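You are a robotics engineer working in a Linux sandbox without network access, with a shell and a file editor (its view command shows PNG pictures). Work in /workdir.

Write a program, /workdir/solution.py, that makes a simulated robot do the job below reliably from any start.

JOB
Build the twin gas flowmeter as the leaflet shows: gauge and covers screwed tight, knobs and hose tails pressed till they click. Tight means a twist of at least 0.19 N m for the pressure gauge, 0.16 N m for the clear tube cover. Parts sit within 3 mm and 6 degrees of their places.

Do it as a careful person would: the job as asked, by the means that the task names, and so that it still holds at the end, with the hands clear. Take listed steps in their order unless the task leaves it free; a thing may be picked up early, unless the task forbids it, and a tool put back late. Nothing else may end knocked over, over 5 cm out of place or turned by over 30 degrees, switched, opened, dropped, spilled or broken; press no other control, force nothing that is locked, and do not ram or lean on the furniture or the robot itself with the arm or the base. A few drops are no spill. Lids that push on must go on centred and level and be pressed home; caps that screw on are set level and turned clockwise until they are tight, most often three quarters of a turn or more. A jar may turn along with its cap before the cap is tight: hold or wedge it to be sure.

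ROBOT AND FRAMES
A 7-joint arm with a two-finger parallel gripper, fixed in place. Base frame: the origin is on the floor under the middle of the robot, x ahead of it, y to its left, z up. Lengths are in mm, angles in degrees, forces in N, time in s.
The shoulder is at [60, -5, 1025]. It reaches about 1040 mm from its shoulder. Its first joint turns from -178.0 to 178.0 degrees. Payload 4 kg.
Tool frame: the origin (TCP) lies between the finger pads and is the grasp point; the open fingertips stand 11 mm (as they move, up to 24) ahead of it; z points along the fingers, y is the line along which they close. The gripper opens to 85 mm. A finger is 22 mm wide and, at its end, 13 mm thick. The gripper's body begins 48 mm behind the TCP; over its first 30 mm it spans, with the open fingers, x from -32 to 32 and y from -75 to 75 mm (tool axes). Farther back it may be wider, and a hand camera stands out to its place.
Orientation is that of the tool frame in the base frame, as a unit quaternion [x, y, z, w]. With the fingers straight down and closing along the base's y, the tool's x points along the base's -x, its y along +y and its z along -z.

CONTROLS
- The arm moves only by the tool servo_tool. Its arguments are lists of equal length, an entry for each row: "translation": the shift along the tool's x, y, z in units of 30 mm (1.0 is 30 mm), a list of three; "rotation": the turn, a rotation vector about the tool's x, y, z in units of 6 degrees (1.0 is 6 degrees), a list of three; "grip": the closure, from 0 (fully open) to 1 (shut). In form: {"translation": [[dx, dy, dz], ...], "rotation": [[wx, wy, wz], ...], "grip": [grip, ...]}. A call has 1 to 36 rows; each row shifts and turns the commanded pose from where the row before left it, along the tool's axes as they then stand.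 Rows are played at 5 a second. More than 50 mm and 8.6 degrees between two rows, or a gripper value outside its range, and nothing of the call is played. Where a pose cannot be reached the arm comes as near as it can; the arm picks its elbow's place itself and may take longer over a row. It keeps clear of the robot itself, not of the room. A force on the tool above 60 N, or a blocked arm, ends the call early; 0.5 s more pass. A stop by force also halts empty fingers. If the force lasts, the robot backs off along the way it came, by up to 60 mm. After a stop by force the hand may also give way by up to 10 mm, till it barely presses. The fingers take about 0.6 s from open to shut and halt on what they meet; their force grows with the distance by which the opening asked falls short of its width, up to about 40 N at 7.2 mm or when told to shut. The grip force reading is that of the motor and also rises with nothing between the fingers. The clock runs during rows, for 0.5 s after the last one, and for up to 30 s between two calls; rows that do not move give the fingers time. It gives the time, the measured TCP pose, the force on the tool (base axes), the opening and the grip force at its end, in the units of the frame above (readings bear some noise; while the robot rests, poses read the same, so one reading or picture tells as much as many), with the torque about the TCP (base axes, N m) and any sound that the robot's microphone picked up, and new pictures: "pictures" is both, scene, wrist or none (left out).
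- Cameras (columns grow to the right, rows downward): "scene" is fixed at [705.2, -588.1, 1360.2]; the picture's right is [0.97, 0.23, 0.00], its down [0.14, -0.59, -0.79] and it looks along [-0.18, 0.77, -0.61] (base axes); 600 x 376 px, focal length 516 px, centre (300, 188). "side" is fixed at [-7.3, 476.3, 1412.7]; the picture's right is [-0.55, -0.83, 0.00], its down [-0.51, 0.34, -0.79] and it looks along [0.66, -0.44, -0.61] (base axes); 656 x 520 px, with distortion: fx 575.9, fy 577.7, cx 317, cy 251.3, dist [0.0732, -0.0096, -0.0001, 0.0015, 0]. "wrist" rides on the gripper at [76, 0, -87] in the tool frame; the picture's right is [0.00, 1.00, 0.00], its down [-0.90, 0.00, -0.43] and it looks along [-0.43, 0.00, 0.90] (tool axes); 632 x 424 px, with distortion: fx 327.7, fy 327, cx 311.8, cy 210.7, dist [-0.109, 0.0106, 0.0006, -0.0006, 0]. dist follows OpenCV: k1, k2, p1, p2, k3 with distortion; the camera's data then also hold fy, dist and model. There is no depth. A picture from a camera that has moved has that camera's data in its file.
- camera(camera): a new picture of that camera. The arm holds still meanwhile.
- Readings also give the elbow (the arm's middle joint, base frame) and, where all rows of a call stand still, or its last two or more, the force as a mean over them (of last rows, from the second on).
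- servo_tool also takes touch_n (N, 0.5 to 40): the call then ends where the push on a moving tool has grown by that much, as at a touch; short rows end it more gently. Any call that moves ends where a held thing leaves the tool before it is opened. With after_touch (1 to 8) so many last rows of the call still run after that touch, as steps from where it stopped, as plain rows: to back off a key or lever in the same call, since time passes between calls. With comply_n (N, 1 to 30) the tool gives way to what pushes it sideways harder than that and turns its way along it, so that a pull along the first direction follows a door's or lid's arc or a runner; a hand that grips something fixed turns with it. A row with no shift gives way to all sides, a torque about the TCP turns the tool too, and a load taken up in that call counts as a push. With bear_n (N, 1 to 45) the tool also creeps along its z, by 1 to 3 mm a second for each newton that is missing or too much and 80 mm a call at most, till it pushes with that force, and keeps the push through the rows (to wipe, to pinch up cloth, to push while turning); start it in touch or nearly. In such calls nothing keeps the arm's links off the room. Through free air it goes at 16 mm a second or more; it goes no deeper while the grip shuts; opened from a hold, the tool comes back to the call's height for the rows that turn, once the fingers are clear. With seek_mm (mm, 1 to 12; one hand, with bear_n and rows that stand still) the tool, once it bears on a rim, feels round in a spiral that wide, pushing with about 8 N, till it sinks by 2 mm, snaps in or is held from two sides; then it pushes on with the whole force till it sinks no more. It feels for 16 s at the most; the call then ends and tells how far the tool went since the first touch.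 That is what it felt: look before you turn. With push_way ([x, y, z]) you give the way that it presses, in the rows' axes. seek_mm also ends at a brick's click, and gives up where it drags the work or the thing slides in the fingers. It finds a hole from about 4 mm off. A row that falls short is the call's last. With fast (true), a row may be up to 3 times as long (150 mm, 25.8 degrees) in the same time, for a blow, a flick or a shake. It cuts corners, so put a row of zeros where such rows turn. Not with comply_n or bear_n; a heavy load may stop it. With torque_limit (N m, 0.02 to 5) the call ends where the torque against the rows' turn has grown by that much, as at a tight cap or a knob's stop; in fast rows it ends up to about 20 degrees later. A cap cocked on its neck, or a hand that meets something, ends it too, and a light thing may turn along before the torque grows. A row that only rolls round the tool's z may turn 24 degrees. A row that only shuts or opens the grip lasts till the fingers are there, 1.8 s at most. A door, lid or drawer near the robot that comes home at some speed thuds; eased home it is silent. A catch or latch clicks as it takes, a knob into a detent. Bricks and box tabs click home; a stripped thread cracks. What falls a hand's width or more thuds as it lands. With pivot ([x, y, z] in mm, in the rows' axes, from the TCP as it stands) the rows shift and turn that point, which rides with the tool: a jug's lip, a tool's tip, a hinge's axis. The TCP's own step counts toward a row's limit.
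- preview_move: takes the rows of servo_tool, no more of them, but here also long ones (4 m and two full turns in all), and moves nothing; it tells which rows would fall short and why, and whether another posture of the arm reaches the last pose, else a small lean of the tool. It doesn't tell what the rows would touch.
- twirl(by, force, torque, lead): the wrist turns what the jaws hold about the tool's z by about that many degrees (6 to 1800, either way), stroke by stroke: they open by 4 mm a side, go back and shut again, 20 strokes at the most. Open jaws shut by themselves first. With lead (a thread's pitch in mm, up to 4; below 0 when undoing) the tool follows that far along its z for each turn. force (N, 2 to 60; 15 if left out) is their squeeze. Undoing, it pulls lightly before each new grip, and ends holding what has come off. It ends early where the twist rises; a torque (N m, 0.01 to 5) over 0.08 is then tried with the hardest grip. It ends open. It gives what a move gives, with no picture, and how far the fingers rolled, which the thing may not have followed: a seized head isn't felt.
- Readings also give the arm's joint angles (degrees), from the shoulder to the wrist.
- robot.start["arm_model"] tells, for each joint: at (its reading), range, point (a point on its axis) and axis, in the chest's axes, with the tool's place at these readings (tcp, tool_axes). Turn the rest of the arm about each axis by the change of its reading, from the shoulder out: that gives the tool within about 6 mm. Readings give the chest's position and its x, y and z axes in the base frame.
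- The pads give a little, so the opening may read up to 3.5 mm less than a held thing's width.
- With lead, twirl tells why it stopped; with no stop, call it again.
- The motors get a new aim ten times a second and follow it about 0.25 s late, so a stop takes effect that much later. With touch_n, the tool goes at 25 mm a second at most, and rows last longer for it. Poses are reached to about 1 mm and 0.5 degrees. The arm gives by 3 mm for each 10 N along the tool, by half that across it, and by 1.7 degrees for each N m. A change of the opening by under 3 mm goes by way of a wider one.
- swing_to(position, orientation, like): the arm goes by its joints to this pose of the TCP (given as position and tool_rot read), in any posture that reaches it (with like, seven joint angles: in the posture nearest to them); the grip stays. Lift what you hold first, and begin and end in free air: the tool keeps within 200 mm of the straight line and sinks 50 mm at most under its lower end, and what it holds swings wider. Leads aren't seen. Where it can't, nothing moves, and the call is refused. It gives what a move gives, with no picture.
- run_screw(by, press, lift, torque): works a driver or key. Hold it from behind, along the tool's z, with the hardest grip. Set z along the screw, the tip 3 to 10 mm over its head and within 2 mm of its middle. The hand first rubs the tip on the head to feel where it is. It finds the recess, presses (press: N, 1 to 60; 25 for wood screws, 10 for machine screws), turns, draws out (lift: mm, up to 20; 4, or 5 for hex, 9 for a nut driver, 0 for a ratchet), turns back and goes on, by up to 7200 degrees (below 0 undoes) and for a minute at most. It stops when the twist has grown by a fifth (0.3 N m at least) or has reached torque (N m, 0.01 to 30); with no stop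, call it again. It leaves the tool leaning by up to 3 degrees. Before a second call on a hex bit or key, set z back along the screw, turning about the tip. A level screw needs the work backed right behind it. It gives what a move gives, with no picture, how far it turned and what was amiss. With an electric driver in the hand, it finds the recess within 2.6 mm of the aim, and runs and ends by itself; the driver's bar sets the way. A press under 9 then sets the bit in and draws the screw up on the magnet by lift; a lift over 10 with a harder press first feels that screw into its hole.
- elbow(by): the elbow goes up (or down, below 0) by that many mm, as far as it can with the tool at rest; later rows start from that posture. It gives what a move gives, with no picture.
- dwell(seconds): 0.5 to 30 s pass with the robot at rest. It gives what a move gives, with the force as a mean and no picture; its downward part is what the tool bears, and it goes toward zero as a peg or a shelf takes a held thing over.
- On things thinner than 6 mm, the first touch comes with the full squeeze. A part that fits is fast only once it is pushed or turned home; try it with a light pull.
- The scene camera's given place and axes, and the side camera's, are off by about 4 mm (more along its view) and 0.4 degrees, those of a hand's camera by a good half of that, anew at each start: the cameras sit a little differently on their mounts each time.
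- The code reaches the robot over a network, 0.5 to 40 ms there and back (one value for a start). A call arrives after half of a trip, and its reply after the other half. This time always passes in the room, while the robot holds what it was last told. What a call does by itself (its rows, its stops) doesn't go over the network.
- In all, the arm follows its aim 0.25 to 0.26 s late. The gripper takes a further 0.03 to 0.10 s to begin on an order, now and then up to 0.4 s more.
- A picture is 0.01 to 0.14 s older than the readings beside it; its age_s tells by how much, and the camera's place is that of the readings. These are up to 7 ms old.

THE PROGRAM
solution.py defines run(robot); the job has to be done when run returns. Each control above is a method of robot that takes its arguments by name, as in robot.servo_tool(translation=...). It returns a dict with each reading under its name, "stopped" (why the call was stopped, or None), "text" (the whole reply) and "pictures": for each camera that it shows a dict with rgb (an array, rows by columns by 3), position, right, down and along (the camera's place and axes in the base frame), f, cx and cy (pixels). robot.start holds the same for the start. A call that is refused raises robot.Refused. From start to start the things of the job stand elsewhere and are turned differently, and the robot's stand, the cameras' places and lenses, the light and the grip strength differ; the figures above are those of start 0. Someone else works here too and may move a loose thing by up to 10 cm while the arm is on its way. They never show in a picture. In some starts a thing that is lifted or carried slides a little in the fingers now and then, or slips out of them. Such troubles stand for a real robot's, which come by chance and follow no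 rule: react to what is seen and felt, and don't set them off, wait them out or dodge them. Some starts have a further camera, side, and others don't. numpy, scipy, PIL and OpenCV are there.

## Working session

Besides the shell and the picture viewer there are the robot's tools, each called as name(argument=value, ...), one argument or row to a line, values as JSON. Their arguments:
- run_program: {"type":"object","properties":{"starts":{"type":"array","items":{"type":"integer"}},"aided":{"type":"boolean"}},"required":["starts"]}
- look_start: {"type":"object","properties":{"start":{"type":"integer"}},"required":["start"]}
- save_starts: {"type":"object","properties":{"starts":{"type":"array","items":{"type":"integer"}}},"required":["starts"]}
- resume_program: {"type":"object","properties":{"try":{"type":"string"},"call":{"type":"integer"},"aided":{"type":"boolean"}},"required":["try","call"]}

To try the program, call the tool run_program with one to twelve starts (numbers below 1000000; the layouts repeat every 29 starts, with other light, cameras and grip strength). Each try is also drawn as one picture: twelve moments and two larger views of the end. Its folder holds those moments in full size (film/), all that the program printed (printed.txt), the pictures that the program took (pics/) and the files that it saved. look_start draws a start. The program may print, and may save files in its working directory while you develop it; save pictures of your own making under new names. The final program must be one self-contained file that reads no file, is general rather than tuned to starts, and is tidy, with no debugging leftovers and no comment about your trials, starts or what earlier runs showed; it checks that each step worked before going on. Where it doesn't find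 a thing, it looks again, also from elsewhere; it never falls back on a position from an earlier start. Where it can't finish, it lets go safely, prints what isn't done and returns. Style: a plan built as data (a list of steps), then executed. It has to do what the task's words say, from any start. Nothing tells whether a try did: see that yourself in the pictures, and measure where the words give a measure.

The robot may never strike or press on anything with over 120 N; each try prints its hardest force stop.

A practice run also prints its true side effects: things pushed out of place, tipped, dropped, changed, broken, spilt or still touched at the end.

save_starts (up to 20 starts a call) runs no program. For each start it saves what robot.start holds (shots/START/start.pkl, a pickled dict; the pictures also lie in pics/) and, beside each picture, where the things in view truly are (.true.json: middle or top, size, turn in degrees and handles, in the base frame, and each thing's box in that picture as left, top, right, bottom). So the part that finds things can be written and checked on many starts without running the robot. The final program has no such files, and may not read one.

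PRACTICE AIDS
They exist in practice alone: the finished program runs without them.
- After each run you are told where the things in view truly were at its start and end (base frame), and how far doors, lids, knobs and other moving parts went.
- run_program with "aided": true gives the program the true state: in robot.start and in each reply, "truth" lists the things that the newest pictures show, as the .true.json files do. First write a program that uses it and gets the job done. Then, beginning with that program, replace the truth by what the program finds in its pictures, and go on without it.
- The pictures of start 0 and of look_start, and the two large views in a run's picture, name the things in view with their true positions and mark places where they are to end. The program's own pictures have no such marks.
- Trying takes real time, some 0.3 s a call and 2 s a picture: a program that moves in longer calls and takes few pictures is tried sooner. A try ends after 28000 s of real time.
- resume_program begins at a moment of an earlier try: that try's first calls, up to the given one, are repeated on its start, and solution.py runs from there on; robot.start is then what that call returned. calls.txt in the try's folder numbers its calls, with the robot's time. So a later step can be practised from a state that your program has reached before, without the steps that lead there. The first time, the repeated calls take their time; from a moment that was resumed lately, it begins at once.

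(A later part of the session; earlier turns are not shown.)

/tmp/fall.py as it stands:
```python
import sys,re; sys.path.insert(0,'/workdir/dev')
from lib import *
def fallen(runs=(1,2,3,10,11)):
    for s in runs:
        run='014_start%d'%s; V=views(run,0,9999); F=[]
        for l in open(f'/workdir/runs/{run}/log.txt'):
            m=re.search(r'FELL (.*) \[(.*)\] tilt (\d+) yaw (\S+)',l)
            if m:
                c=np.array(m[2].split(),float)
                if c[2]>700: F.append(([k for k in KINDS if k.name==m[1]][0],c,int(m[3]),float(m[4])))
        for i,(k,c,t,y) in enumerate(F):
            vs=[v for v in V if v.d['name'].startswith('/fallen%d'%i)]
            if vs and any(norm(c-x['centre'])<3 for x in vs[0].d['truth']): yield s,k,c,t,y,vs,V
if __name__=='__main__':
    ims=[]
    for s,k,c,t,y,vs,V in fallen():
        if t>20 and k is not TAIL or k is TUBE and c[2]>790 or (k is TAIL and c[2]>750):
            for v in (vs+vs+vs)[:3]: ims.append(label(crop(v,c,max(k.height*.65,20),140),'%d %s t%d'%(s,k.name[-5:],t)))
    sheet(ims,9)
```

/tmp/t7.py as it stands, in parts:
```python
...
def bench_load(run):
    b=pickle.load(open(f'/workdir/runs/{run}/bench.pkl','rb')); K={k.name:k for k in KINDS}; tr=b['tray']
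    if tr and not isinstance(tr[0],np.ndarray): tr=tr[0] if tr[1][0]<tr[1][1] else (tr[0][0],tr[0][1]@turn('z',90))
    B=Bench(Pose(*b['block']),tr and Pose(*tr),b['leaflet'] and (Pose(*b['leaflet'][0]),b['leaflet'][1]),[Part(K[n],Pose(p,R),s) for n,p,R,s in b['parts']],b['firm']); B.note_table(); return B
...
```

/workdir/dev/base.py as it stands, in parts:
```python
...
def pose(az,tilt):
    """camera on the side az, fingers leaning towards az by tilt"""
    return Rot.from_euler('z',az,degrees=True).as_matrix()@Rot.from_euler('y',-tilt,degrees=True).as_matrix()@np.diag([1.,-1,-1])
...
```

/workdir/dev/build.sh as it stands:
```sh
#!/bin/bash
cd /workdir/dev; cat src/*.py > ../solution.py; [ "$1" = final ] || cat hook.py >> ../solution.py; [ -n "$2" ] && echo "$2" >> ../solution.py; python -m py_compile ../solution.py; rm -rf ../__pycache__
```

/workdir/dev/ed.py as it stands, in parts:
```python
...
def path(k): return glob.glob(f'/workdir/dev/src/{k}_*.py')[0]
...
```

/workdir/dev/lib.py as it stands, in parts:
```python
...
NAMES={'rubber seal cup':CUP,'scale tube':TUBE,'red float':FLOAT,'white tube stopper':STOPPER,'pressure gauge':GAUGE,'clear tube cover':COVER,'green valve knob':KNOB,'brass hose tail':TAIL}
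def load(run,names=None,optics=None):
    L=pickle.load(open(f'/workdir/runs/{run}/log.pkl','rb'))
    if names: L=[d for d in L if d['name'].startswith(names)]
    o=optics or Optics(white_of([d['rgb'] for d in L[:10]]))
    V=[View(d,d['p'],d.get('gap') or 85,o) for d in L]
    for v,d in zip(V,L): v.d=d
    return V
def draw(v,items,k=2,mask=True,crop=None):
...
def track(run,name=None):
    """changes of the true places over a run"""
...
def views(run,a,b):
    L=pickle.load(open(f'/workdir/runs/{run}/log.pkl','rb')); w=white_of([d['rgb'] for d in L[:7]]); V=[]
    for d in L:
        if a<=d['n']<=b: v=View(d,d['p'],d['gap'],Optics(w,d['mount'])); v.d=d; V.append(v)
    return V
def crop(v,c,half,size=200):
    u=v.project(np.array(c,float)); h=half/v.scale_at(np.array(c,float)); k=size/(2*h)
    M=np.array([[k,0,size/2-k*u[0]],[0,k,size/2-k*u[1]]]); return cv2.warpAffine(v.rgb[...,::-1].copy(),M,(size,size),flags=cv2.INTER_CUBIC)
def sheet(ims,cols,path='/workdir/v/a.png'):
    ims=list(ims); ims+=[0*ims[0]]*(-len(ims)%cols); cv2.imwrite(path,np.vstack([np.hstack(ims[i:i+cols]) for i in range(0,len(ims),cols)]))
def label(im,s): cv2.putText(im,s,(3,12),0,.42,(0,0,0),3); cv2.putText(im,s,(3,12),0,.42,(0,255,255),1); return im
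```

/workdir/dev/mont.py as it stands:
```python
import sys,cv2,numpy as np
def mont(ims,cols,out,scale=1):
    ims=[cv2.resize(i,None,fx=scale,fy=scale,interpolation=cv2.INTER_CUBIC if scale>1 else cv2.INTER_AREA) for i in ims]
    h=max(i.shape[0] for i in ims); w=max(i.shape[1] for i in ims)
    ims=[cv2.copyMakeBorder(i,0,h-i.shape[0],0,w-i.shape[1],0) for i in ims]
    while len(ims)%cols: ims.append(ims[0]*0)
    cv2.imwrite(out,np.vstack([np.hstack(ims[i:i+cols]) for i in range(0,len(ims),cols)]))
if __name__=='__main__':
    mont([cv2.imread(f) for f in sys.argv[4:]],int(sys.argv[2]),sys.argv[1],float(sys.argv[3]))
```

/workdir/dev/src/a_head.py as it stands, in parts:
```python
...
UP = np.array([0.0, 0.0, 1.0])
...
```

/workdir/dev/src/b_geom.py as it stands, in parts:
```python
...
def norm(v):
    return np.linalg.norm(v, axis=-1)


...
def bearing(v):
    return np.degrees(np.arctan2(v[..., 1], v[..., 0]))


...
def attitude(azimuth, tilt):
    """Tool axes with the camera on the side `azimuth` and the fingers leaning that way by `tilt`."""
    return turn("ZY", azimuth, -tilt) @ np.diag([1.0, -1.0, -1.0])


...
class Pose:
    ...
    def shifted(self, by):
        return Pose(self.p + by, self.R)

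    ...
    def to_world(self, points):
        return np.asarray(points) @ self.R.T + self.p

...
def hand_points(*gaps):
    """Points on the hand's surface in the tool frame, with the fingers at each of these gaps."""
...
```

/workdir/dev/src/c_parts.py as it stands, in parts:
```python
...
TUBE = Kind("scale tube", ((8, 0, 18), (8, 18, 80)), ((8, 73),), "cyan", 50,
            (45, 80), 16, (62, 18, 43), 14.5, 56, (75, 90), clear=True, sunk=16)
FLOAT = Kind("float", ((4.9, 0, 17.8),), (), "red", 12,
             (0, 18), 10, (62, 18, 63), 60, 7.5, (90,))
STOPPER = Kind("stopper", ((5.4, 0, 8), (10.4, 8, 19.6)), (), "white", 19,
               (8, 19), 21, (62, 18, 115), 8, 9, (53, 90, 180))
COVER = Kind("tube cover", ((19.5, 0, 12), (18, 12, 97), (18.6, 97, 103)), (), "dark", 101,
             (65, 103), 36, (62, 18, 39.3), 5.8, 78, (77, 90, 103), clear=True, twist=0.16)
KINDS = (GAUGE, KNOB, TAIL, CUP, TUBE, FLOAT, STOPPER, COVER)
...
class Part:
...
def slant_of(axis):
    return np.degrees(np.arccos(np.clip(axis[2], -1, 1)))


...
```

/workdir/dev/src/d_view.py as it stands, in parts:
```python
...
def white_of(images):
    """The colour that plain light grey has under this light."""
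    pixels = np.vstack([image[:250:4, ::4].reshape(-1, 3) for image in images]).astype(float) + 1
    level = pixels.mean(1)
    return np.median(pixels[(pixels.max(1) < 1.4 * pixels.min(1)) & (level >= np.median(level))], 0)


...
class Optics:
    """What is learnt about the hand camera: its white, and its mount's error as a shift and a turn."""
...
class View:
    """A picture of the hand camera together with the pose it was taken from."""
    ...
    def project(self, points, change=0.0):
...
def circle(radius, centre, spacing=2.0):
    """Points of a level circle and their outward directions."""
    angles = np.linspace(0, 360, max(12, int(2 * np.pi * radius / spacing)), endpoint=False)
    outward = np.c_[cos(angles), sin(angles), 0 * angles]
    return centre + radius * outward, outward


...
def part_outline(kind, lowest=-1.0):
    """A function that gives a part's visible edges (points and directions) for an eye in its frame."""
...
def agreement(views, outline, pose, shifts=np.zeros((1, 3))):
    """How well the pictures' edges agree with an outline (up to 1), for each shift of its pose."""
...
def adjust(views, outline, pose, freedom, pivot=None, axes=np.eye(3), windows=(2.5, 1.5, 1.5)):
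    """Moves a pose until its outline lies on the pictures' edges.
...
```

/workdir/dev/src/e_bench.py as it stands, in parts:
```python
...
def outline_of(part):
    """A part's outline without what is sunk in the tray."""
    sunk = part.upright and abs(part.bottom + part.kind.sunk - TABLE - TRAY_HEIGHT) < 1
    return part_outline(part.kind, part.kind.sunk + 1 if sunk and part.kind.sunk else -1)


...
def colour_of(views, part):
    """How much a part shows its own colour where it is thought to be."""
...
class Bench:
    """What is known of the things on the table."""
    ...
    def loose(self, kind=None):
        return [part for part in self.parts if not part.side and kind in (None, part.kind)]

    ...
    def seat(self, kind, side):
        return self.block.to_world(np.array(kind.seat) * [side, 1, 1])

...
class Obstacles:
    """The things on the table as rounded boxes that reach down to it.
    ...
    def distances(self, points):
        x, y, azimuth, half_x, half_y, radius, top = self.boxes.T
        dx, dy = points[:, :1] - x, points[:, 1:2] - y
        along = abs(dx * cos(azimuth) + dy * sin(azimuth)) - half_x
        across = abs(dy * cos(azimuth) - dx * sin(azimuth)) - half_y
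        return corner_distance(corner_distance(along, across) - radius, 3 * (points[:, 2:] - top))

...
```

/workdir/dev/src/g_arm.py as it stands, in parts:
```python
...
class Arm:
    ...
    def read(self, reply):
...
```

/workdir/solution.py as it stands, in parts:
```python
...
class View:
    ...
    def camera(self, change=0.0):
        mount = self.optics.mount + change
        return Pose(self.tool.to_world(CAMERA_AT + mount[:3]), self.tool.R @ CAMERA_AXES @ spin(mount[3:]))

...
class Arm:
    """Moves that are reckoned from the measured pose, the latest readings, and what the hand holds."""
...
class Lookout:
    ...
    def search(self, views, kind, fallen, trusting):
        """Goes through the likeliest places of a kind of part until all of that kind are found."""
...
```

```bash
cd /workdir/dev; echo 43; ./lg 016_start43 . 220 | grep -B14 -A6 'did not close' | head -80
```

```text
43
 733 #371 foot [657.2 -15.2 779.4] az-1 F [-0.3, 0.5, 0.5] Tz 0.02 gap 22.4 q [21 -19 59 13] STOP 6
 733 #371 enter [656.41 -14.7 788.] 19 [4 11] foot-mouth [0.83 -0.51 -8.59]
 743 #380 inspect cup -1 => <cup [656. -15. 787.] s1 err[-0.5 0.1 -1.7] t0> (1s)
 743 #380 confirm cup -1 (1s)
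 743 #380 push_in cup -1 (2s)
 751 #385 sight <cup [459. 351. 770.] s0 err[0.2 0.5 0.5] t0> .. m1.02 (1s)
 754 #386 tcp [458.2 350.1 829.3] az41 F [0.2, 0.4, -0.6] Tz -0.01 gap 35.9 q [15 -12 52 10] 
 754 #387 tcp [459.2 350.2 828.1] az41 F [-0.2, 0.0, -0.3] Tz 0.02 gap 35.9 q [15 -12 52 10] 
 756 #388 tcp [459. 349.5 809.2] az41 F [1.0, -0.3, 0.3] Tz 0.0 gap 35.9 q [14 -13 49 10] 
 758 #389 tcp [459. 350.8 799.5] az41 F [-0.3, -0.1, 0.0] Tz -0.01 gap 35.9 q [14 -13 48 10] 
 759 #390 tcp [458. 350.1 795.7] az41 F [-0.2, -0.8, -1.1] Tz -0.02 gap 35.9 q [14 -13 47 11] 
 759 #391 tcp [459.6 350.7 794.6] az41 F [0.2, -1.0, -1.1] Tz 0.0 gap 35.9 q [14 -13 47 11] 
 761 #392 tcp [459.6 350.7 794.6] az41 F [-0.2, 0.1, -0.6] Tz 0.01 gap 0.0 q [14 -13 47 11] 
 762 #393 tcp [459.6 350.7 794.6] az41 F [-0.2, 0.0, 0.3] Tz 0.01 gap 35.9 q [14 -13 47 11] 
 762 #393 /push_in/bring/take SETBACK the fingers did not close on the seal cup
 767 #395 empty_hand
 776 #400 . swing tcp [611.9 -109.2 1070.2] az84 F [-0.2, 0.3, 0.0] Tz -0.01 gap 85.1 q [0 -14 96 102] 
 800 #420 take_stock => . missing ['seal cup'] (3s)
 811 #426 inspect cup 1 (1s)
 823 #434 study <cup [405. 305. 770.] s0 err[-0.4 -0. 0.5] t0> => <cup [405. 305. 770.] s0 err[-0.1 0.2 0.5] t0> m0.84 (1s)
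 823 #434 search cup False False (2s)
--
 1019 #560 plan_turning <float [538. 420. 749.] s0 err[-1.5 -0.4 -0.1] t0> [0 90 -90 180] True (86s)
 1019 #560 take <float [538. 420. 749.] s0 err[-1.5 -0.4 -0.1] t0> (86s)
 1019 #560 plan_turning <float [538. 420. 749.] s0 err[-1.5 -0.4 -0.1] t0> [0 90 -90 180] True => T(P[542. 425. 767.] az45 t0 > P[464. 497. 767.] az51 t0 w10+13 ) (74s)
 1019 #560 plan_turning <cover [502. 389. 812.] s0 err[0.6 0.6 0.5] t0> [0] False => T(P[502. 389. 826.] az41 t0 > P[460. 492. 806.] az51 t0 w36+13 ) (11s)
 1054 #563 sight <cover [500. 388. 812.] s0 err[-0.8 -0.5 0.5] t0> .. m0.56
 1054 #563 plan_turning <cover [500. 388. 812.] s0 err[-0.8 -0.5 0.5] t0> [0] False => T(P[500. 388. 826.] az41 t0 > P[460. 492. 806.] az51 t0 w36+13 ) (14s)
 1068 #564 tcp [500.7 387.8 898.3] az42 F [0.5, -0.1, 0.2] Tz -0.01 gap 49.5 q [-18 14 69 -8] 
 1070 #565 tcp [499.4 387.4 859.8] az41 F [-0.4, -0.1, 0.3] Tz 0.0 gap 49.5 q [-17 15 63 -10] 
 1072 #566 tcp [500.4 386.9 840.1] az41 F [1.1, 0.6, -0.5] Tz -0.01 gap 49.5 q [-17 15 61 -10] 
 1073 #567 tcp [500.7 388.1 833.3] az41 F [0.7, -0.8, -0.4] Tz 0.01 gap 49.5 q [-17 15 60 -10] 
 1074 #568 tcp [500.5 386.7 829.5] az41 F [0.2, 0.2, -0.1] Tz 0.0 gap 49.5 q [-17 15 59 -10] 
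 1075 #569 tcp [499.9 388.1 826.2] az41 F [1.0, -0.4, -0.2] Tz 0.03 gap 49.5 q [-17 15 59 -10] 
 1076 #570 tcp [499.9 388.2 826.1] az41 F [0.0, -0.7, 0.5] Tz 0.01 gap 40.1 q [-17 15 59 -10] 
 1078 #571 tcp [499.9 388.3 826.1] az41 F [0.8, 0.0, 0.1] Tz -0.02 gap 49.7 q [-17 15 59 -10] 
 1078 #571 /drop_in/bring/turn_over/turn_over/take SETBACK the fingers did not close on the tube cover
 1082 #573 empty_hand
 1092 #578 . swing tcp [611.5 -109.5 1070.6] az84 F [0.7, -1.0, -0.1] Tz -0.02 gap 85.2 q [-1 -13 95 101] 
 1126 #604 inspect float -1 => <float [656. -15. 812.] s0 err[1.4 0.3 -0.1] t0>
 1132 #610 inspect tube 1 => <tube [724. 89. 821.] s1 err[0.6 0.2 -2.3] t0> (1s)
 1132 #610 take_stock => . missing ['tube cover'] (4s)
 1144 #616 study <cover [501. 389. 812.] s0 err[0.2 0.1 0.5] t0> => <cover [501. 389. 812.] s0 err[-0.1 0.1 0.5] t0> m0.43 (7s)
--
 1144 #616 plan_turning <float [538. 420. 749.] s0 err[-1.5 -0.4 -0.1] t0> [0 90 -90 180] True (74s)
 1144 #616 take <float [538. 420. 749.] s0 err[-1.5 -0.4 -0.1] t0> (74s)
 1144 #616 plan_turning <float [538. 420. 749.] s0 err[-1.5 -0.4 -0.1] t0> [0 90 -90 180] True => T(P[542. 425. 767.] az45 t0 > P[464. 497. 767.] az51 t0 w10+13 ) (73s)
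 1144 #616 plan_turning <cover [501. 389. 812.] s0 err[-0.1 0.1 0.5] t0> [0] False => T(P[501. 389. 826.] az41 t0 > P[460. 492. 806.] az51 t0 w36+13 ) (13s)
 1178 #619 sight <cover [500. 388. 812.] s0 err[-1.1 -1. 0.5] t0> .. m0.57
 1178 #619 plan_turning <cover [500. 388. 812.] s0 err[-1.1 -1. 0.5] t0> [0] False => T(P[500. 388. 826.] az41 t0 > P[460. 492. 806.] az51 t0 w36+13 ) (13s)
 1192 #620 tcp [501.1 388.2 897.9] az41 F [-0.2, 0.2, -0.5] Tz -0.01 gap 49.3 q [16 -12 68 8] 
 1193 #621 tcp [499.6 388.9 859.1] az42 F [-0.2, 0.5, 0.6] Tz 0.01 gap 49.3 q [15 -13 63 9] 
 1195 #622 tcp [498.2 386.7 841.4] az41 F [0.6, -0.1, 0.0] Tz -0.04 gap 49.3 q [15 -13 61 9] 
 1196 #623 tcp [499.6 388.8 832.1] az41 F [0.2, 0.0, -1.0] Tz 0.0 gap 49.3 q [16 -14 60 10] 
 1197 #624 tcp [501. 387.8 828.4] az41 F [-0.7, -0.5, -0.3] Tz 0.0 gap 49.3 q [16 -14 60 10] 
 1198 #625 tcp [499.9 387.7 826.2] az42 F [-1.0, 0.0, -1.1] Tz -0.01 gap 49.3 q [16 -14 59 10] 
 1200 #626 tcp [500. 387.8 826.4] az42 F [1.1, -0.2, 0.7] Tz 0.01 gap 39.4 q [16 -14 59 10] 
 1201 #627 tcp [500. 387.8 826.4] az42 F [0.1, 0.3, 0.1] Tz 0.03 gap 49.5 q [16 -14 59 10] 
 1201 #627 /drop_in/bring/turn_over/turn_over/take SETBACK the fingers did not close on the tube cover
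 1205 #629 empty_hand
 1215 #634 . swing tcp [611.8 -109.5 1070.3] az84 F [0.5, 0.4, -0.1] Tz -0.01 gap 85.1 q [0 -14 96 101] 
 1249 #660 inspect float -1 => <float [656. -15. 812.] s0 err[1.4 0.3 -0.1] t0>
 1256 #666 inspect tube 1 => <tube [723. 89. 823.] s1 err[0.2 0.3 0.3] t0> (1s)
 1256 #666 take_stock => . missing ['tube cover'] (4s)
 1269 #672 study <cover [501. 389. 812.] s0 err[0.1 0.3 0.5] t0> => <cover [501. 388. 812.] s0 err[-0.2 -0.7 0.5] t0> m0.47 (6s)
--
 1269 #672 plan_turning <float [538. 420. 749.] s0 err[-1.5 -0.4 -0.1] t0> [0 90 -90 180] True (79s)
 1269 #672 take <float [538. 420. 749.] s0 err[-1.5 -0.4 -0.1] t0> (79s)
 1269 #672 plan_turning <float [538. 420. 749.] s0 err[-1.5 -0.4 -0.1] t0> [0 90 -90 180] True => T(P[542. 425. 767.] az45 t0 > P[464. 497. 767.] az51 t0 w10+13 ) (66s)
 1269 #672 plan_turning <cover [501. 388. 812.] s0 err[-0.2 -0.7 0.5] t0> [0] False => T(P[501. 388. 826.] az41 t0 > P[460. 492. 806.] az51 t0 w36+13 ) (13s)
 1302 #675 sight <cover [500. 388. 812.] s0 err[-1.3 -0.8 0.5] t0> .. m0.54
 1302 #675 plan_turning <cover [500. 388. 812.] s0 err[-1.3 -0.8 0.5] t0> [0] False => T(P[500. 388. 826.] az41 t0 > P[460. 492. 806.] az51 t0 w36+13 ) (14s)
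 1317 #676 tcp [501.2 388.9 896.9] az41 F [0.4, 1.3, 0.1] Tz -0.06 gap 49.1 q [15 -11 68 7] 
 1318 #677 tcp [498.6 389.1 861.2] az41 F [-0.2, 0.4, 0.0] Tz -0.03 gap 49.1 q [14 -11 63 7] 
 1320 #678 tcp [499.4 386.5 841.2] az41 F [-0.2, 0.3, -0.2] Tz 0.01 gap 49.1 q [13 -11 60 8] 
 1322 #679 tcp [499.2 387.6 831.9] az41 F [0.6, 0.3, -0.1] Tz 0.0 gap 49.1 q [13 -12 59 8] 
 1323 #680 tcp [498.8 388.7 830.4] az41 F [0.0, 0.0, 0.1] Tz -0.02 gap 49.1 q [15 -13 59 9] 
 1324 #681 tcp [500.9 387.9 825.8] az41 F [-0.4, 0.4, -0.4] Tz 0.0 gap 49.1 q [14 -13 58 9] 
 1325 #682 tcp [500.7 388. 825.6] az41 F [0.7, 0.8, -0.7] Tz -0.01 gap 40.6 q [15 -13 58 9] 
 1326 #683 tcp [500.6 388. 825.6] az41 F [-0.8, -0.3, 0.5] Tz 0.01 gap 49.0 q [15 -13 58 9] 
```

```bash
cd /workdir/dev; sed -n 790,803p ../runs/016_start45/calls.txt | cut -c1-250; grep -E '#79[89] ' ../runs/016_start45/log.txt | cut -c1-300; ./lg 016_start39 . 200 | grep -B16 -A12 'does not sit' | head -50; cat lib.py
```

```text
790 1546.9 s servo_tool
791 1549.0 s servo_tool
792 1553.5 s servo_tool
793 1554.2 s servo_tool
794 1555.2 s servo_tool
795 1557.9 s servo_tool
796 1560.4 s servo_tool
797 1563.2 s servo_tool
798 1565.0 s servo_tool
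799 1566.3 s servo_tool
800 1567.7 s servo_tool
801 1569.0 s servo_tool
802 1570.1 s servo_tool
803 1571.8 s servo_tool
  1565 #798     . servo foot [845.1 -88.6 801.2] az-6 F [-5.2, 0.2, 0.6] Tz 0.04 gap 35.5 q [ 0  1 41  0]  stopped in row 7: the force on the tool changed by as much as was aske
  1565 #798   /screw_on SETBACK the tube cover has landed on something
  1566 #799      . servo foot [845.2 -88.6 801.1] az-6 F [-2.5, -0.6, -0.9] Tz -0.02 gap 35.5 q [ 0  1 41  0]  stopped in row 4: the force on the tool changed by as much as was aske
 1466 #737 foot [710.1 44.1 780.] az154 F [-0.9, -0.6, 0.8] Tz 0.01 gap 45.5 q [-35 28 88 139] 
 1467 #738 foot [710. 43.8 780.1] az154 F [-1.0, 0.0, -0.5] Tz 0.01 gap 35.8 q [-35 28 88 139] 
 1468 #739 foot [710. 43.8 780.1] az154 F [0.0, -0.4, 2.2] Tz -0.02 gap 35.8 q [-35 28 88 139] 
 1470 #740 foot [711.2 44.4 779.8] az83 F [-1.0, 0.8, 0.2] Tz -0.16 gap 35.8 q [-26 17 76 71] STOP 12 TQ
 1472 #741 foot [711. 44.4 779.8] az82 F [0.1, -0.1, -0.2] Tz 0.18 gap 35.8 q [-25 17 76 71] 
 1473 #742 foot [711.2 44.4 779.8] az81 F [-0.6, -0.3, -0.1] Tz 0.16 gap 35.8 q [-25 16 76 69] 
 1474 #743 foot [711.2 44.5 779.8] az79 F [-0.1, -1.1, 1.1] Tz 0.18 gap 35.8 q [-25 16 75 68] 
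 1475 #744 foot [710.9 44.4 780.] az78 F [-3.1, 0.2, 1.1] Tz 0.19 gap 35.8 q [-25 16 75 67] 
 1476 #745 foot [710.9 44.3 780.] az77 F [-1.2, 1.2, 0.5] Tz 0.19 gap 35.8 q [-24 16 75 65] 
 1477 #746 foot [711. 44.4 780.] az75 F [-0.6, 2.0, 0.1] Tz 0.25 gap 35.8 q [-24 15 75 64] 
 1478 #747 foot [711. 44.3 779.9] az74 F [0.4, 2.8, 0.2] Tz 0.28 gap 35.8 q [-24 15 74 62] 
 1480 #748 foot [711.2 44.4 779.8] az72 F [-0.9, 2.8, 0.4] Tz 0.26 gap 35.8 q [-23 15 74 61] 
 1480 #748 tighten [710.53 43.47 785.1] => True
 1480 #748 stroke [710.53 43.47 785.1] 299.91 => True
 1490 #756 . elbow tcp [706.6 48. 950.5] az144 F [0.2, -0.6, 0.3] Tz -0.01 gap 85.2 q [-20 33 62 115] 
 1490 #758 inspect cover 1 => <cover [710. 44. 834.] s0 err[-0.9 1. 2.7] t0> (1s)
 1490 #758 /screw_on/confirm SETBACK the tube cover does not sit in its place
 1493 #760 empty_hand
 1500 #765 . swing tcp [611.5 -109.5 1070.4] az84 F [0.2, 0.8, 0.5] Tz -0.01 gap 85.2 q [-1 -13 96 101] 
 1534 #787 . elbow tcp [659.6 -6.1 901.5] az44 F [-0.3, -0.3, -0.2] Tz 0.0 gap 85.2 q [-14 -86 45 144] 
 1550 #793 . elbow tcp [657.5 86.3 1050.6] az-36 F [0.1, 1.0, 0.2] Tz -0.01 gap 85.2 q [28 63 44 -110] 
 1553 #796 inspect stopper 1 (1s)
 1556 #798 . elbow tcp [615. 117.3 892.9] az-36 F [0.4, -0.4, 0.6] Tz 0.01 gap 85.2 q [14 83 48 -147] 
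 1564 #804 inspect float 1 => <float [711. 43. 812.] s0 err[-0.5 -0.5 -0.1] t0> (1s)
 1564 #804 take_stock => . missing ['stopper', 'tube cover'] (5s)
 1570 #810 inspect stopper 1 (1s)
 1570 #810 search cover False False (2s)
 1570 #810 search stopper False False (1s)
 1609 #812 . elbow tcp [112.6 368.4 884.8] az82 F [0.6, 0.0, -0.2] Tz 0.01 gap 85.1 q [-7 3 30 -3] 
import glob,pickle,sys,time
sys.path.insert(0,'/workdir/dev')
for f in sorted(glob.glob('/workdir/dev/src/*.py')): exec(compile(open(f).read(),f,'exec'))
from mont import mont
np.set_printoptions(suppress=True,linewidth=200,precision=2)
NAMES={'rubber seal cup':CUP,'scale tube':TUBE,'red float':FLOAT,'white tube stopper':STOPPER,'pressure gauge':GAUGE,'clear tube cover':COVER,'green valve knob':KNOB,'brass hose tail':TAIL}
def load(run,names=None,optics=None):
    L=pickle.load(open(f'/workdir/runs/{run}/log.pkl','rb'))
    if names: L=[d for d in L if d['name'].startswith(names)]
    o=optics or Optics(white_of([d['rgb'] for d in L[:10]]))
    V=[View(d,d['p'],d.get('gap') or 85,o) for d in L]
    for v,d in zip(V,L): v.d=d
    return V
def draw(v,items,k=2,mask=True,crop=None):
    im=v.rgb[...,::-1].copy()
    if mask: im[cv2.morphologyEx(v.open_sight,cv2.MORPH_GRADIENT,np.ones((2,2),np.uint8))>0]=(255,0,255)
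    im=cv2.resize(im,None,fx=k,fy=k,interpolation=cv2.INTER_CUBIC)
    for outline,pose in items:
        for u in traced(v,outline,pose)[1]: cv2.circle(im,tuple(((u+.5)*k-.5).round().astype(int).tolist()),1,(0,255,0),-1)
    if crop is not None:
        c,h=crop; u=(v.project(c)*k).clip(0,[632*k,424*k]).round().astype(int); h=int(h*k); im=cv2.copyMakeBorder(im,h,h,h,h,0)[u[1]:u[1]+2*h,u[0]:u[0]+2*h]
    return im
def true_block(T):
    b=[t for t in T if t['name']=='gas block'][0]; R=turn('z',b['yaw']); return Pose(np.array([*b['centre'][:2],TABLE])-4.5*R[:,1],R)
def track(run,name=None):
    """changes of the true places over a run"""
    L=pickle.load(open(f'/workdir/runs/{run}/log.pkl','rb')); last={}; out=[]
    for d in L:
        for t in d['truth']:
            if t['name'] in NAMES and (name is None or name in t['name']):
                key=(t['name'],tuple(t['centre']),t['tilt'])
                if not any(k[0]==key[0] and norm(np.subtract(k[1],key[1]))<2.5 and abs(k[2]-key[2])<5 for k in last):
                    last[key]=1; out.append((d['n'],d['name'].split('/')[-2:],t['name'],t['centre'],t['tilt'],t['yaw'],d['p'].round()))
    return out
def views(run,a,b):
    L=pickle.load(open(f'/workdir/runs/{run}/log.pkl','rb')); w=white_of([d['rgb'] for d in L[:7]]); V=[]
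    for d in L:
        if a<=d['n']<=b: v=View(d,d['p'],d['gap'],Optics(w,d['mount'])); v.d=d; V.append(v)
    return V
def crop(v,c,half,size=200):
    u=v.project(np.array(c,float)); h=half/v.scale_at(np.array(c,float)); k=size/(2*h)
    M=np.array([[k,0,size/2-k*u[0]],[0,k,size/2-k*u[1]]]); return cv2.warpAffine(v.rgb[...,::-1].copy(),M,(size,size),flags=cv2.INTER_CUBIC)
def sheet(ims,cols,path='/workdir/v/a.png'):
    ims=list(ims); ims+=[0*ims[0]]*(-len(ims)%cols); cv2.imwrite(path,np.vstack([np.hstack(ims[i:i+cols]) for i in range(0,len(ims),cols)]))
def label(im,s): cv2.putText(im,s,(3,12),0,.42,(0,0,0),3); cv2.putText(im,s,(3,12),0,.42,(0,255,255),1); return im
```

```bash
cd /workdir/dev; cat > /tmp/t18.py <<'E'
import sys; sys.path.insert(0,'/workdir/dev')
from lib import *
import re
D=[]
for f in sorted(glob.glob('/workdir/runs/01[56]_start*/log.pkl')):
    run=f.split('/')[-2]; L=pickle.load(open(f,'rb')); w=white_of([d['rgb'] for d in L[:7]])
    calls=[(int(m[1]),m[2],int(m[3])) for m in re.finditer(r'#(\d+) +inspect (\w+) (-?1)',open(f[:-3]+'txt').read())]
    for n,k,side in calls:
        ds=[d for d in L if d['name'].endswith('inspect') and d['n']<=n][-2:]
        D.append((run,n,k,side,w,ds))
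pickle.dump(D,open('/tmp/inspects.pkl','wb')); print(len(D))
E
python /tmp/t18.py; cat > /tmp/t19.py <<'E'
import sys; sys.path.insert(0,'/workdir/dev')
from lib import *
K={k.name.split()[-1]:k for k in KINDS}
def cases(names):
    for run,n,k,side,w,ds in pickle.load(open('/tmp/inspects.pkl','rb')):
        if k in names:
            o=Optics(w,ds[0]['mount']); vs=[View(d,d['p'],d['gap'],o) for d in ds]; b=Bench(Pose(*ds[0]['block']))
            yield run,n,K[k],side,vs,b,ds[1]['truth']+ds[0]['truth']
def insp(vs,b,kind,side):
    home=Part(kind,Pose(b.seat(kind,side),np.eye(3)))
    outline, rises = part_outline(kind), np.arange(-2, kind.travel + 2, 0.5)[:, None] * UP
    guess = home.pose.shifted(rises[agreement(vs, outline, home.pose, rises).argmax()])
    part = Part(kind, adjust(vs, outline, guess, (1, 1, 3, 1, 1, 0), home.middle))
    return part.pose.p-home.pose.p,slant_of(part.axis),agreement(vs, outline, part.pose)[0],colour_of(vs, part)
def tru(T,kind,b,side):
    m=b.seat(kind,side)+kind.height/2*UP
    C=[np.array(t['centre'])-m for t in T if NAMES.get(t['name']) is kind and norm((t['centre']-m)[:2])<5]
    return C[0][2] if C else None
if __name__=='__main__':
    from collections import defaultdict
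    R=defaultdict(list); ims=[]
    for run,n,k,side,vs,b,T in cases(K):
        if k is FLOAT: continue
        for kk in [k]+[COVER]*(k is STOPPER)+[STOPPER]*(k is TUBE):
            d,s,a,c=insp(vs,b,kk,side); t=tru(T,kk,b,side)
            R[kk.name,t is not None].append((norm(d[:2]),d[2]-(t or 0),s,a,c))
            if k is COVER and (abs(d[2]-t)>1.7 or a<.35): ims+=[label(crop(v,b.seat(k,side)+55*UP,75,300),'%s %.1f %.2f'%(run[4:],d[2]-t,a)) for v in vs]
    for key,v in sorted(R.items()): v=np.array(v); print(key,len(v),'lat',v[:,0].max().round(1),'dz',np.percentile(v[:,1],[0,50,100]).round(1),'sl',v[:,2].max().round(1),'agr',np.percentile(v[:,3],[0,10,50,90,100]),'col',np.percentile(v[:,4],[0,10,50,100]))
    sheet(ims[:18],6)
E
cd /tmp; python t19.py
```

```text
311
('hose tail', True) 36 lat 0.7 dz [-1.4 -0.4  0.9] sl 0.9 agr [0.37 0.4  0.46 0.51 0.56] col [0.98 1.   1.   1.  ]
('pressure gauge', True) 18 lat 1.0 dz [-1.5 -0.7  0.4] sl 1.7 agr [0.42 0.55 0.6  0.66 0.7 ] col [0.7  0.79 0.88 0.98]
('scale tube', True) 48 lat 1.3 dz [-2.6 -1.8  0.3] sl 1.3 agr [0.32 0.39 0.45 0.48 0.49] col [0.08 0.16 0.32 0.51]
('seal cup', False) 3 lat 0.3 dz [-1.6 -1.5  4.9] sl 0.9 agr [0.05 0.05 0.07 0.09 0.09] col [0.11 0.11 0.14 0.26]
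('seal cup', True) 36 lat 1.0 dz [-2.  -1.2 -0. ] sl 1.3 agr [0.46 0.56 0.62 0.65 0.66] col [1. 1. 1. 1.]
('stopper', False) 49 lat 0.9 dz [-2.2  0.6  2.3] sl 0.9 agr [0.1  0.13 0.17 0.2  0.25] col [0.07 0.13 0.25 0.6 ]
('stopper', True) 53 lat 1.3 dz [-3.  -1.5  1.3] sl 1.1 agr [0.16 0.24 0.57 0.67 0.7 ] col [0.   0.   0.63 0.91]
('tube cover', False) 40 lat 1.6 dz [-0.5  1.9  8.8] sl 1.5 agr [0.02 0.06 0.09 0.12 0.13] col [0.   0.   0.   0.38]
('tube cover', True) 44 lat 0.9 dz [-2.   0.4  2.7] sl 1.2 agr [0.34 0.36 0.43 0.48 0.5 ] col [0.79 0.99 1.   1.  ]
('valve knob', True) 36 lat 0.9 dz [-2.  -0.7  0.5] sl 0.8 agr [0.57 0.58 0.65 0.7  0.75] col [1. 1. 1. 1.]
```

View /workdir/v/a.png

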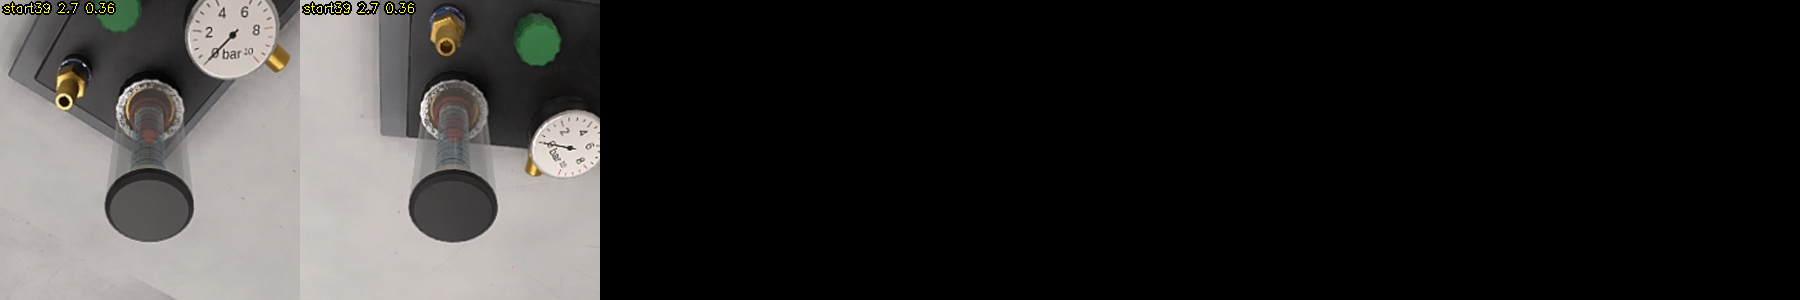

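```bash
cd /workdir/dev; python - <<'E'
import re,glob
for f in sorted(glob.glob('/workdir/runs/01[56]_start*/log.txt')):
    out=[];tot=0;az=None;L=open(f).read().split('\n');lastaz=None
    for i,l in enumerate(L):
        m=re.search(r' stroke .* ([\d.]+) => (True|False)',l)
        if m:
            if m[2]=='False': tot+=float(m[1])
            else:
                j=i
                while 'TQ' not in L[j] and 'torque' not in L[j]: j-=1
                a=[int(re.search(r'az(-?\d+)',x)[1]) for x in (L[j-1],L[i-2])]; tot+=(a[0]-a[1])%360
                out.append('%.1f(T%s,n%d)'%(tot/360*1.5,re.search(r'Tz (\S+)',L[i-2])[1],i-j-2)); tot=0
    print(f.split('/')[-2],*out)
E
cp ../solution.py /tmp/sol_keep.py; cat > /tmp/ex.py <<'E'
def run(robot):
    arm=Arm(robot); arm.opening=0
    def show(o,tag):
        T=o.get('truth') or []; T=T['things'] if isinstance(T,dict) else T
        print(tag,o['position'],o['contact_force'],o['ft_torque'],[(t['name'][-5:],t['centre'],t['tilt']) for t in T if t['name'][-5:] in('cover','opper',' tube') and t['centre'][1]<-50])
    for c in ('wrist','scene'): show(robot.camera(camera=c),c)
    print(robot.dwell(seconds=2)['text'][:400])
E
./build.sh final "$(cat /tmp/ex.py)"
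```

```text
015_start18 5.0(T0.36,n7) 6.0(T0.25,n8) 6.0(T0.27,n5)
015_start25 6.0(T0.32,n8) 6.0(T0.28,n12) 6.1(T0.23,n9)
015_start4 6.0(T0.36,n9) 6.6(T0.28,n9) 6.0(T0.3,n5)
015_start5 6.0(T0.33,n8) 6.0(T0.32,n9) 6.0(T0.25,n8)
015_start7 6.0(T0.29,n4) 6.0(T0.29,n10) 6.0(T0.26,n9)
015_start9 6.0(T0.3,n8)
016_start31 6.0(T0.34,n11) 6.0(T0.27,n11) 6.0(T0.27,n9)
016_start32 6.0(T0.27,n8) 6.0(T0.31,n11) 6.0(T0.3,n6)
016_start35 6.0(T0.33,n10) 6.0(T0.27,n5) 6.1(T0.3,n10)
016_start38 6.0(T0.32,n4) 6.0(T0.25,n3) 6.0(T0.33,n5)
016_start39 5.0(T0.3,n5) 6.0(T0.27,n6) 6.0(T0.26,n8)
016_start41 6.0(T0.36,n14) 4.9(T0.31,n3) 6.0(T0.33,n7)
016_start43 6.0(T0.35,n10)
016_start44 6.0(T0.34,n10) 6.6(T0.3,n10) 6.0(T0.26,n8)
016_start45 6.0(T0.33,n6)
016_start46 6.0(T0.3,n9) 6.0(T0.24,n4) 6.0(T0.28,n12)
016_start50 6.0(T0.34,n9) 6.0(T0.3,n10) 6.0(T0.29,n9)
016_start57 6.0(T0.34,n8) 6.0(T0.34,n11) 6.6(T0.27,n9)
```

resume_program(
  try="016_start45",
  call=798,
  aided=true,
)

```text
start 45: the program crashed; ended at 1554 s after 1 calls; force stops 0; side effects: fm cover1 is still touched; picture: runs/017_start45/film.png
truly, at the start (base frame, mm): gas block middle [828.0, -27.0, 768.0], turned 118.0 degrees; rubber seal cup middle [401.0, 209.0, 769.0], turned -43.0 degrees; scale tube middle [549.0, 335.0, 784.0], turned -43.0 degrees; red float middle [354.0, 388.0, 749.0], turned 148.0 degrees; white tube stopper middle [445.0, 463.0, 750.0], turned 97.0 degrees; rubber seal cup middle [435.0, 250.0, 769.0], turned 59.0 degrees; scale tube middle [596.0, 292.0, 784.0], turned -43.0 degrees; red float middle [582.0, 364.0, 749.0], turned 1.0 degrees; white tube stopper middle [455.0, 49.0, 750.0], turned -46.0 degrees; pressure gauge middle [446.0, 176.0, 776.0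], turned -43.0 degrees; clear tube cover middle [469.0, 359.0, 811.0], turned -128.0 degrees; green valve knob middle [384.0, 267.0, 769.0], turned -87.0 degrees; brass hose tail middle [559.0, 420.0, 760.0], turned 35.0 degrees; clear tube cover middle [508.0, 229.0, 811.0], turned -50.0 degrees; green valve knob middle [585.0, 150.0, 769.0], turned 149.0 degrees; brass hose tail middle [571.0, 50.0, 760.0], turned -38.0 degrees
truly, at the end (base frame, mm): gas block middle [828.0, -28.0, 768.0], turned 118.0 degrees; rubber seal cup middle [845.0, -89.0, 788.0], turned 7.0 degrees; scale tube middle [845.0, -89.0, 823.0], turned -143.0 degrees; red float middle [845.0, -89.0, 812.0], turned -5.0 degrees; white tube stopper middle [845.0, -89.0, 865.0], turned 100.0 degrees; rubber seal cup middle [787.0, 21.0, 788.0], turned 116.0 degrees; scale tube middle [787.0, 22.0, 823.0], turned -54.0 degrees; red float middle [366.0, 501.0, 745.0], turned -26.0 degrees; white tube stopper middle [787.0, 21.0, 865.0], turned -17.0 degrees; pressure gauge middle [817.0, -34.0, 803.0], turned -138.0 degrees; clear tube cover middle [469.0, 359.0, 811.0], turned -128.0 degrees; green valve knob middle [868.0, -35.0, 795.0], turned -61.0 degrees; brass hose tail middle [824.0, 49.0, 802.0], turned -2.0 degrees; clear tube cover middle [847.0, -87.0, 842.0], turned -21.0 degrees; green valve knob middle [845.0, 9.0, 794.0], turned 94.0 degrees; brass hose tail middle [889.0, -75.0, 802.0], turned -109.0 degrees
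Traceback (most recent call last):
  File "solution.py", line 1801, in run
    for c in ('wrist','scene'): show(robot.camera(camera=c),c)
                                ~~~~^^^^^^^^^^^^^^^^^^^^^^^^^^
  File "solution.py", line 1800, in show
    print(tag,o['position'],o['contact_force'],o['ft_torque'],[(t['name'][-5:],t['centre'],t['tilt']) for t in T if t['name'][-5:] in('cover','opper',' tube') and t['centre'][1]<-50])
              ~^^^^^^^^^^^^
KeyError: 'position'
```

```bash
cd /workdir/dev; ./lg 016_start57 . 200 | grep -B9 -A22 'met something' | grep -v -E 'elbow|swing'; ./lg 016_start57 'inspect float'; python - <<'E'
from lib import *
for r in track('016_start57','float')+track('016_start57','stopper'): print(r)
E
```

```text
 857 #517 plan_turning <stopper [545. 218. 750.] s90 err[0.4 0.4 0.4] t90> [0] False => T(P[559. 205. 767.] az135 t50 > P[660. 180. 769.] az181 t-40 w21+13 ) (1s)
 859 #518 tcp [584.8 184.7 814.3] az143 F [0.6, 0.6, 0.0] Tz 0.02 gap 85.2 q [-18 0 73 128] 
 861 #519 tcp [558.4 205.6 814.4] az135 F [-0.4, 0.1, 0.3] Tz 0.02 gap 33.6 q [-26 -14 92 129] 
 863 #521 tcp [558.6 205.7 801.5] az135 F [-0.3, -0.3, -0.3] Tz -0.01 gap 33.6 q [-4 -31 94 138] 
 865 #522 tcp [559.5 204.9 782.6] az135 F [-0.8, -0.5, 0.1] Tz 0.01 gap 33.6 q [-4 -31 93 138] 
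 866 #523 tcp [558.6 205.4 772.8] az135 F [0.0, -0.1, 0.1] Tz 0.02 gap 33.6 q [-4 -31 93 139] 
 867 #524 tcp [559.1 205. 770.7] az135 F [0.2, 0.8, 5.1] Tz 0.07 gap 33.6 q [-4 -30 92 139] 
 868 #525 tcp [559. 205.2 770.9] az135 F [0.1, 1.9, 1.9] Tz 0.06 gap 33.6 q [-4 -30 93 139] STOP 2
 868 #525 /push_in/bring/turn_over/take SETBACK the fingers met something beside the stopper
 874 #527 empty_hand
 932 #562 inspect stopper -1 => <stopper [693. 7. 863.] s0 err[0.6 -0.2 -2.4] t0> (1s)
 943 #569 inspect float 1 => <float [579. 56. 812.] s0 err[0.7 -1.5 -0.1] t0> (1s)
 943 #569 take_stock => . missing ['stopper'] (5s)
 949 #575 inspect stopper 1 (1s)
 949 #575 search stopper False False (1s)
 970 #582 study <stopper [545. 218. 749.] s91 err[-0.1 0.1 -0.6] t90> => <stopper [546. 218. 751.] s90 err[0.7 0.2 0.6] t90> m0.46 (3s)
 970 #582 search stopper True False (13s)
 970 #582 find_missing (14s)
 970 #582 recover (19s)
 970 #582 plan_turning <stopper [546. 218. 751.] s90 err[0.7 0.2 0.6] t90> [0] False
 970 #582 take <stopper [546. 218. 751.] s90 err[0.7 0.2 0.6] t90>
 970 #582 plan_turning <stopper [546. 218. 751.] s90 err[0.7 0.2 0.6] t90> [90 -90] False => T(P[549. 215. 768.] az-46 t0 > P[631. 201. 767.] az-40 t-0 w21+13 ) (2s)
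 979 #586 sight <stopper [545. 218. 751.] s90 err[0.1 0. 0.6] t90> .. m0.46
 979 #586 plan_turning <stopper [545. 218. 751.] s90 err[0.1 0. 0.6] t90> [90 -90] False => T(P[548. 215. 767.] az-46 t0 > P[629. 208. 767.] az80 t0 w21+13 ) (2s)
 983 #587 tcp [548. 213.8 803.1] az-46 F [-0.2, 0.2, -0.1] Tz -0.01 gap 34.0 q [-3 3 48 -72] 
 984 #588 tcp [547.6 216. 802.4] az-46 F [0.3, -0.4, -0.4] Tz 0.04 gap 34.0 q [-3 3 48 -72] 
 986 #589 tcp [547.4 214.9 781.8] az-46 F [0.7, 0.2, -0.1] Tz -0.01 gap 34.0 q [-3 3 45 -72] 
 987 #590 tcp [548.5 215. 774.] az-46 F [-0.4, -0.6, -0.2] Tz 0.01 gap 34.0 q [-3 3 44 -72] 
 744 #451 inspect float -1 => <float [692. 7. 812.] s0 err[0.4 -0.2 -0.1] t0>
 780 #478 inspect float 1 => <float [579. 56. 812.] s0 err[0.7 -1.5 -0.1] t0>
 943 #569 inspect float 1 => <float [579. 56. 812.] s0 err[0.7 -1.5 -0.1] t0> (1s)
(7, ['survey', 'survey'], 'red float', [459.0, 79.0, 749.0], 0, -133.0, array([ 611., -109., 1066.]))
(11, ['survey', 'survey'], 'red float', [554.0, 419.0, 749.0], 0, -96.0, array([ 599.,  164., 1067.]))
(448, ['confirm', 'inspect'], 'red float', [692.0, 7.0, 812.0], 0, -154.0, array([694.,   2., 887.]))
(475, ['confirm', 'inspect'], 'red float', [578.0, 58.0, 812.0], 0, -143.0, array([584.,  58., 886.]))
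(7, ['survey', 'survey'], 'white tube stopper', [545.0, 218.0, 750.0], 90, -135.0, array([ 611., -109., 1066.]))
(7, ['survey', 'survey'], 'white tube stopper', [695.0, 281.0, 750.0], 0, 65.0, array([ 611., -109., 1066.]))
(505, ['confirm', 'inspect'], 'white tube stopper', [692.0, 7.0, 865.0], 0, 42.0, array([639., -38., 892.]))
(606, ['find_again', 'study'], 'white tube stopper', [628.0, 204.0, 750.0], 90, -10.0, array([599., 194., 819.]))
(635, ['find_again', 'study'], 'white tube stopper', [652.0, 252.0, 750.0], 0, 79.0, array([633., 251., 820.]))
(665, ['confirm', 'inspect'], 'white tube stopper', [579.0, 57.0, 865.0], 0, 62.0, array([583.,  57., 945.]))
```

View /workdir/runs/016_start57/film.png

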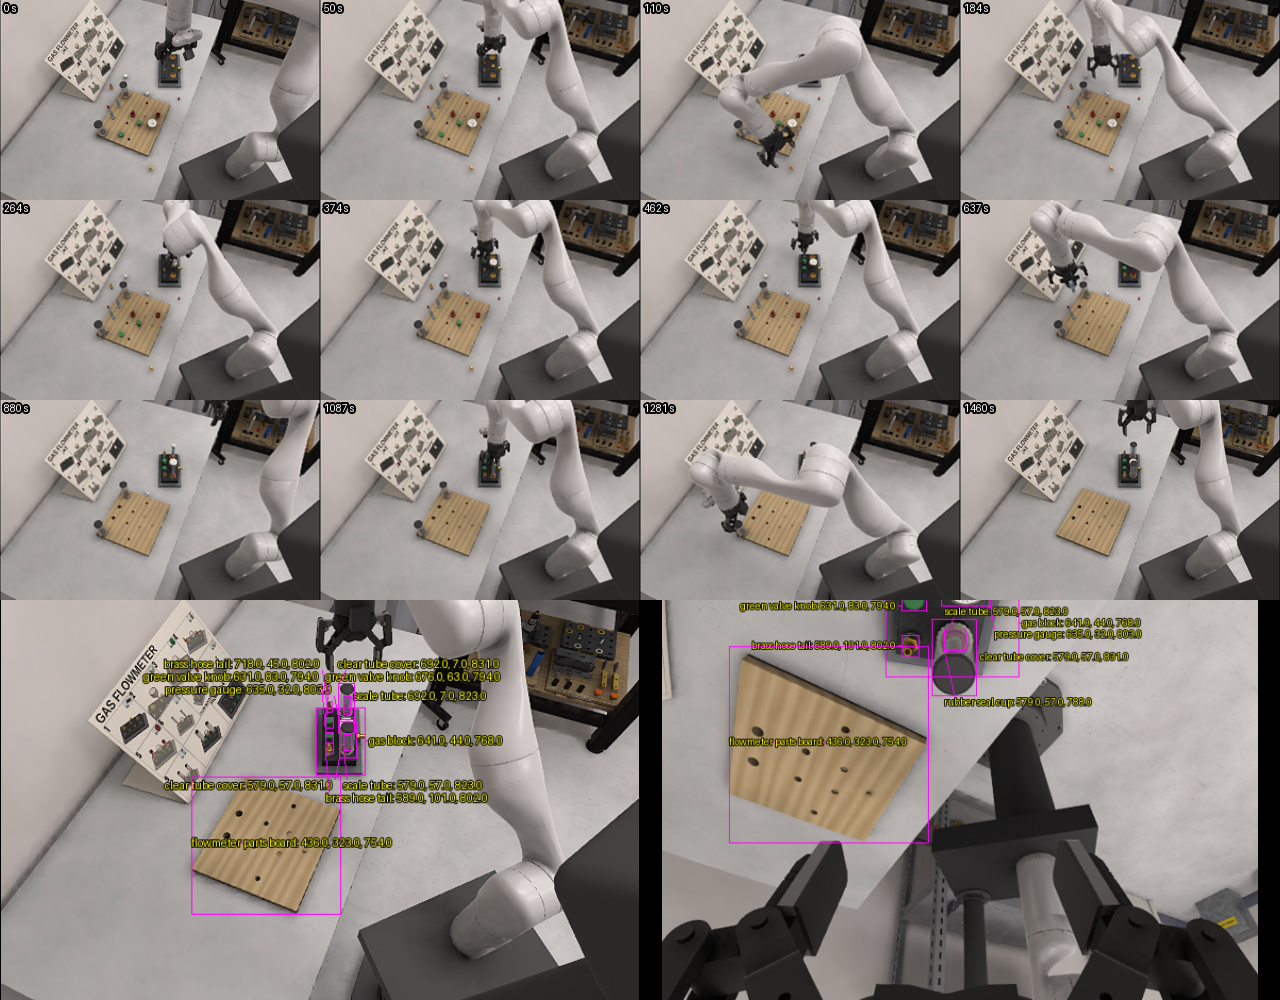

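```bash
cd /tmp; cat > t20.py <<'E'
from t7 import *
b=bench_load('016_start57'); V=views('016_start57',510,583); K={k.name:k for k in KINDS}
v=[v for v in V if v.d['name'].endswith('sight')][0]
b.parts=[Part(K[n],Pose(p,R),s) for n,p,R,s in v.d['parts']]
st=[p for p in b.loose(STOPPER)][0]; print(st.middle,st.axis,b.tray.p,bearing(b.tray.R[:,0]))
P=Pose(np.array([559.1,205,770.7]),attitude(135,50)); H=hand_points(34); W=P.to_world(H); ob=Obstacles(b,[st]); D=ob.distances(W)
for j in np.argsort(D.min(0))[:4]: i=D[:,j].argmin(); print(ob.boxes[j],D[i,j],H[i],W[i])
ims=[]
for x in V:
  if x.d['name'].endswith(('sight','study')):
    im=draw(x,[(tray_outline,b.tray),(outline_of(st),st.pose)],2,False)
    for u in x.project(W[W[:,2]<766]): cv2.circle(im,tuple((u*2).astype(int).tolist()),1,(0,0,255),-1)
    u=(x.project(st.middle)*2).astype(int); im=cv2.copyMakeBorder(im,250,250,250,250,0); ims.append(im[u[1]:u[1]+500,u[0]:u[0]+500])
sheet(ims,3)
E
python t20.py
```

```text
[545.01 217.72 750.43] [ 0.71 -0.71  0.  ] [436.7  323.68 740.  ] 45.092880007700316
[589.42 100.9    0.     0.     0.     7.8  803.  ] 3.701668054401142 [-42.   -42.   -95.85] [600.41 104.29 800.13]
[589.42 100.9    0.     0.     0.     9.   791.  ] 4.129170915096999 [-42. -42. -78.] [590.74 113.96 788.66]
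[589.42 100.9    0.     0.     0.     4.4  822.  ] 7.1016680544011415 [-42.   -42.   -95.85] [600.41 104.29 800.13]
[589.42 100.9    0.     0.     0.     5.   793.  ] 8.129170915097 [-42. -42. -78.] [590.74 113.96 788.66]
```

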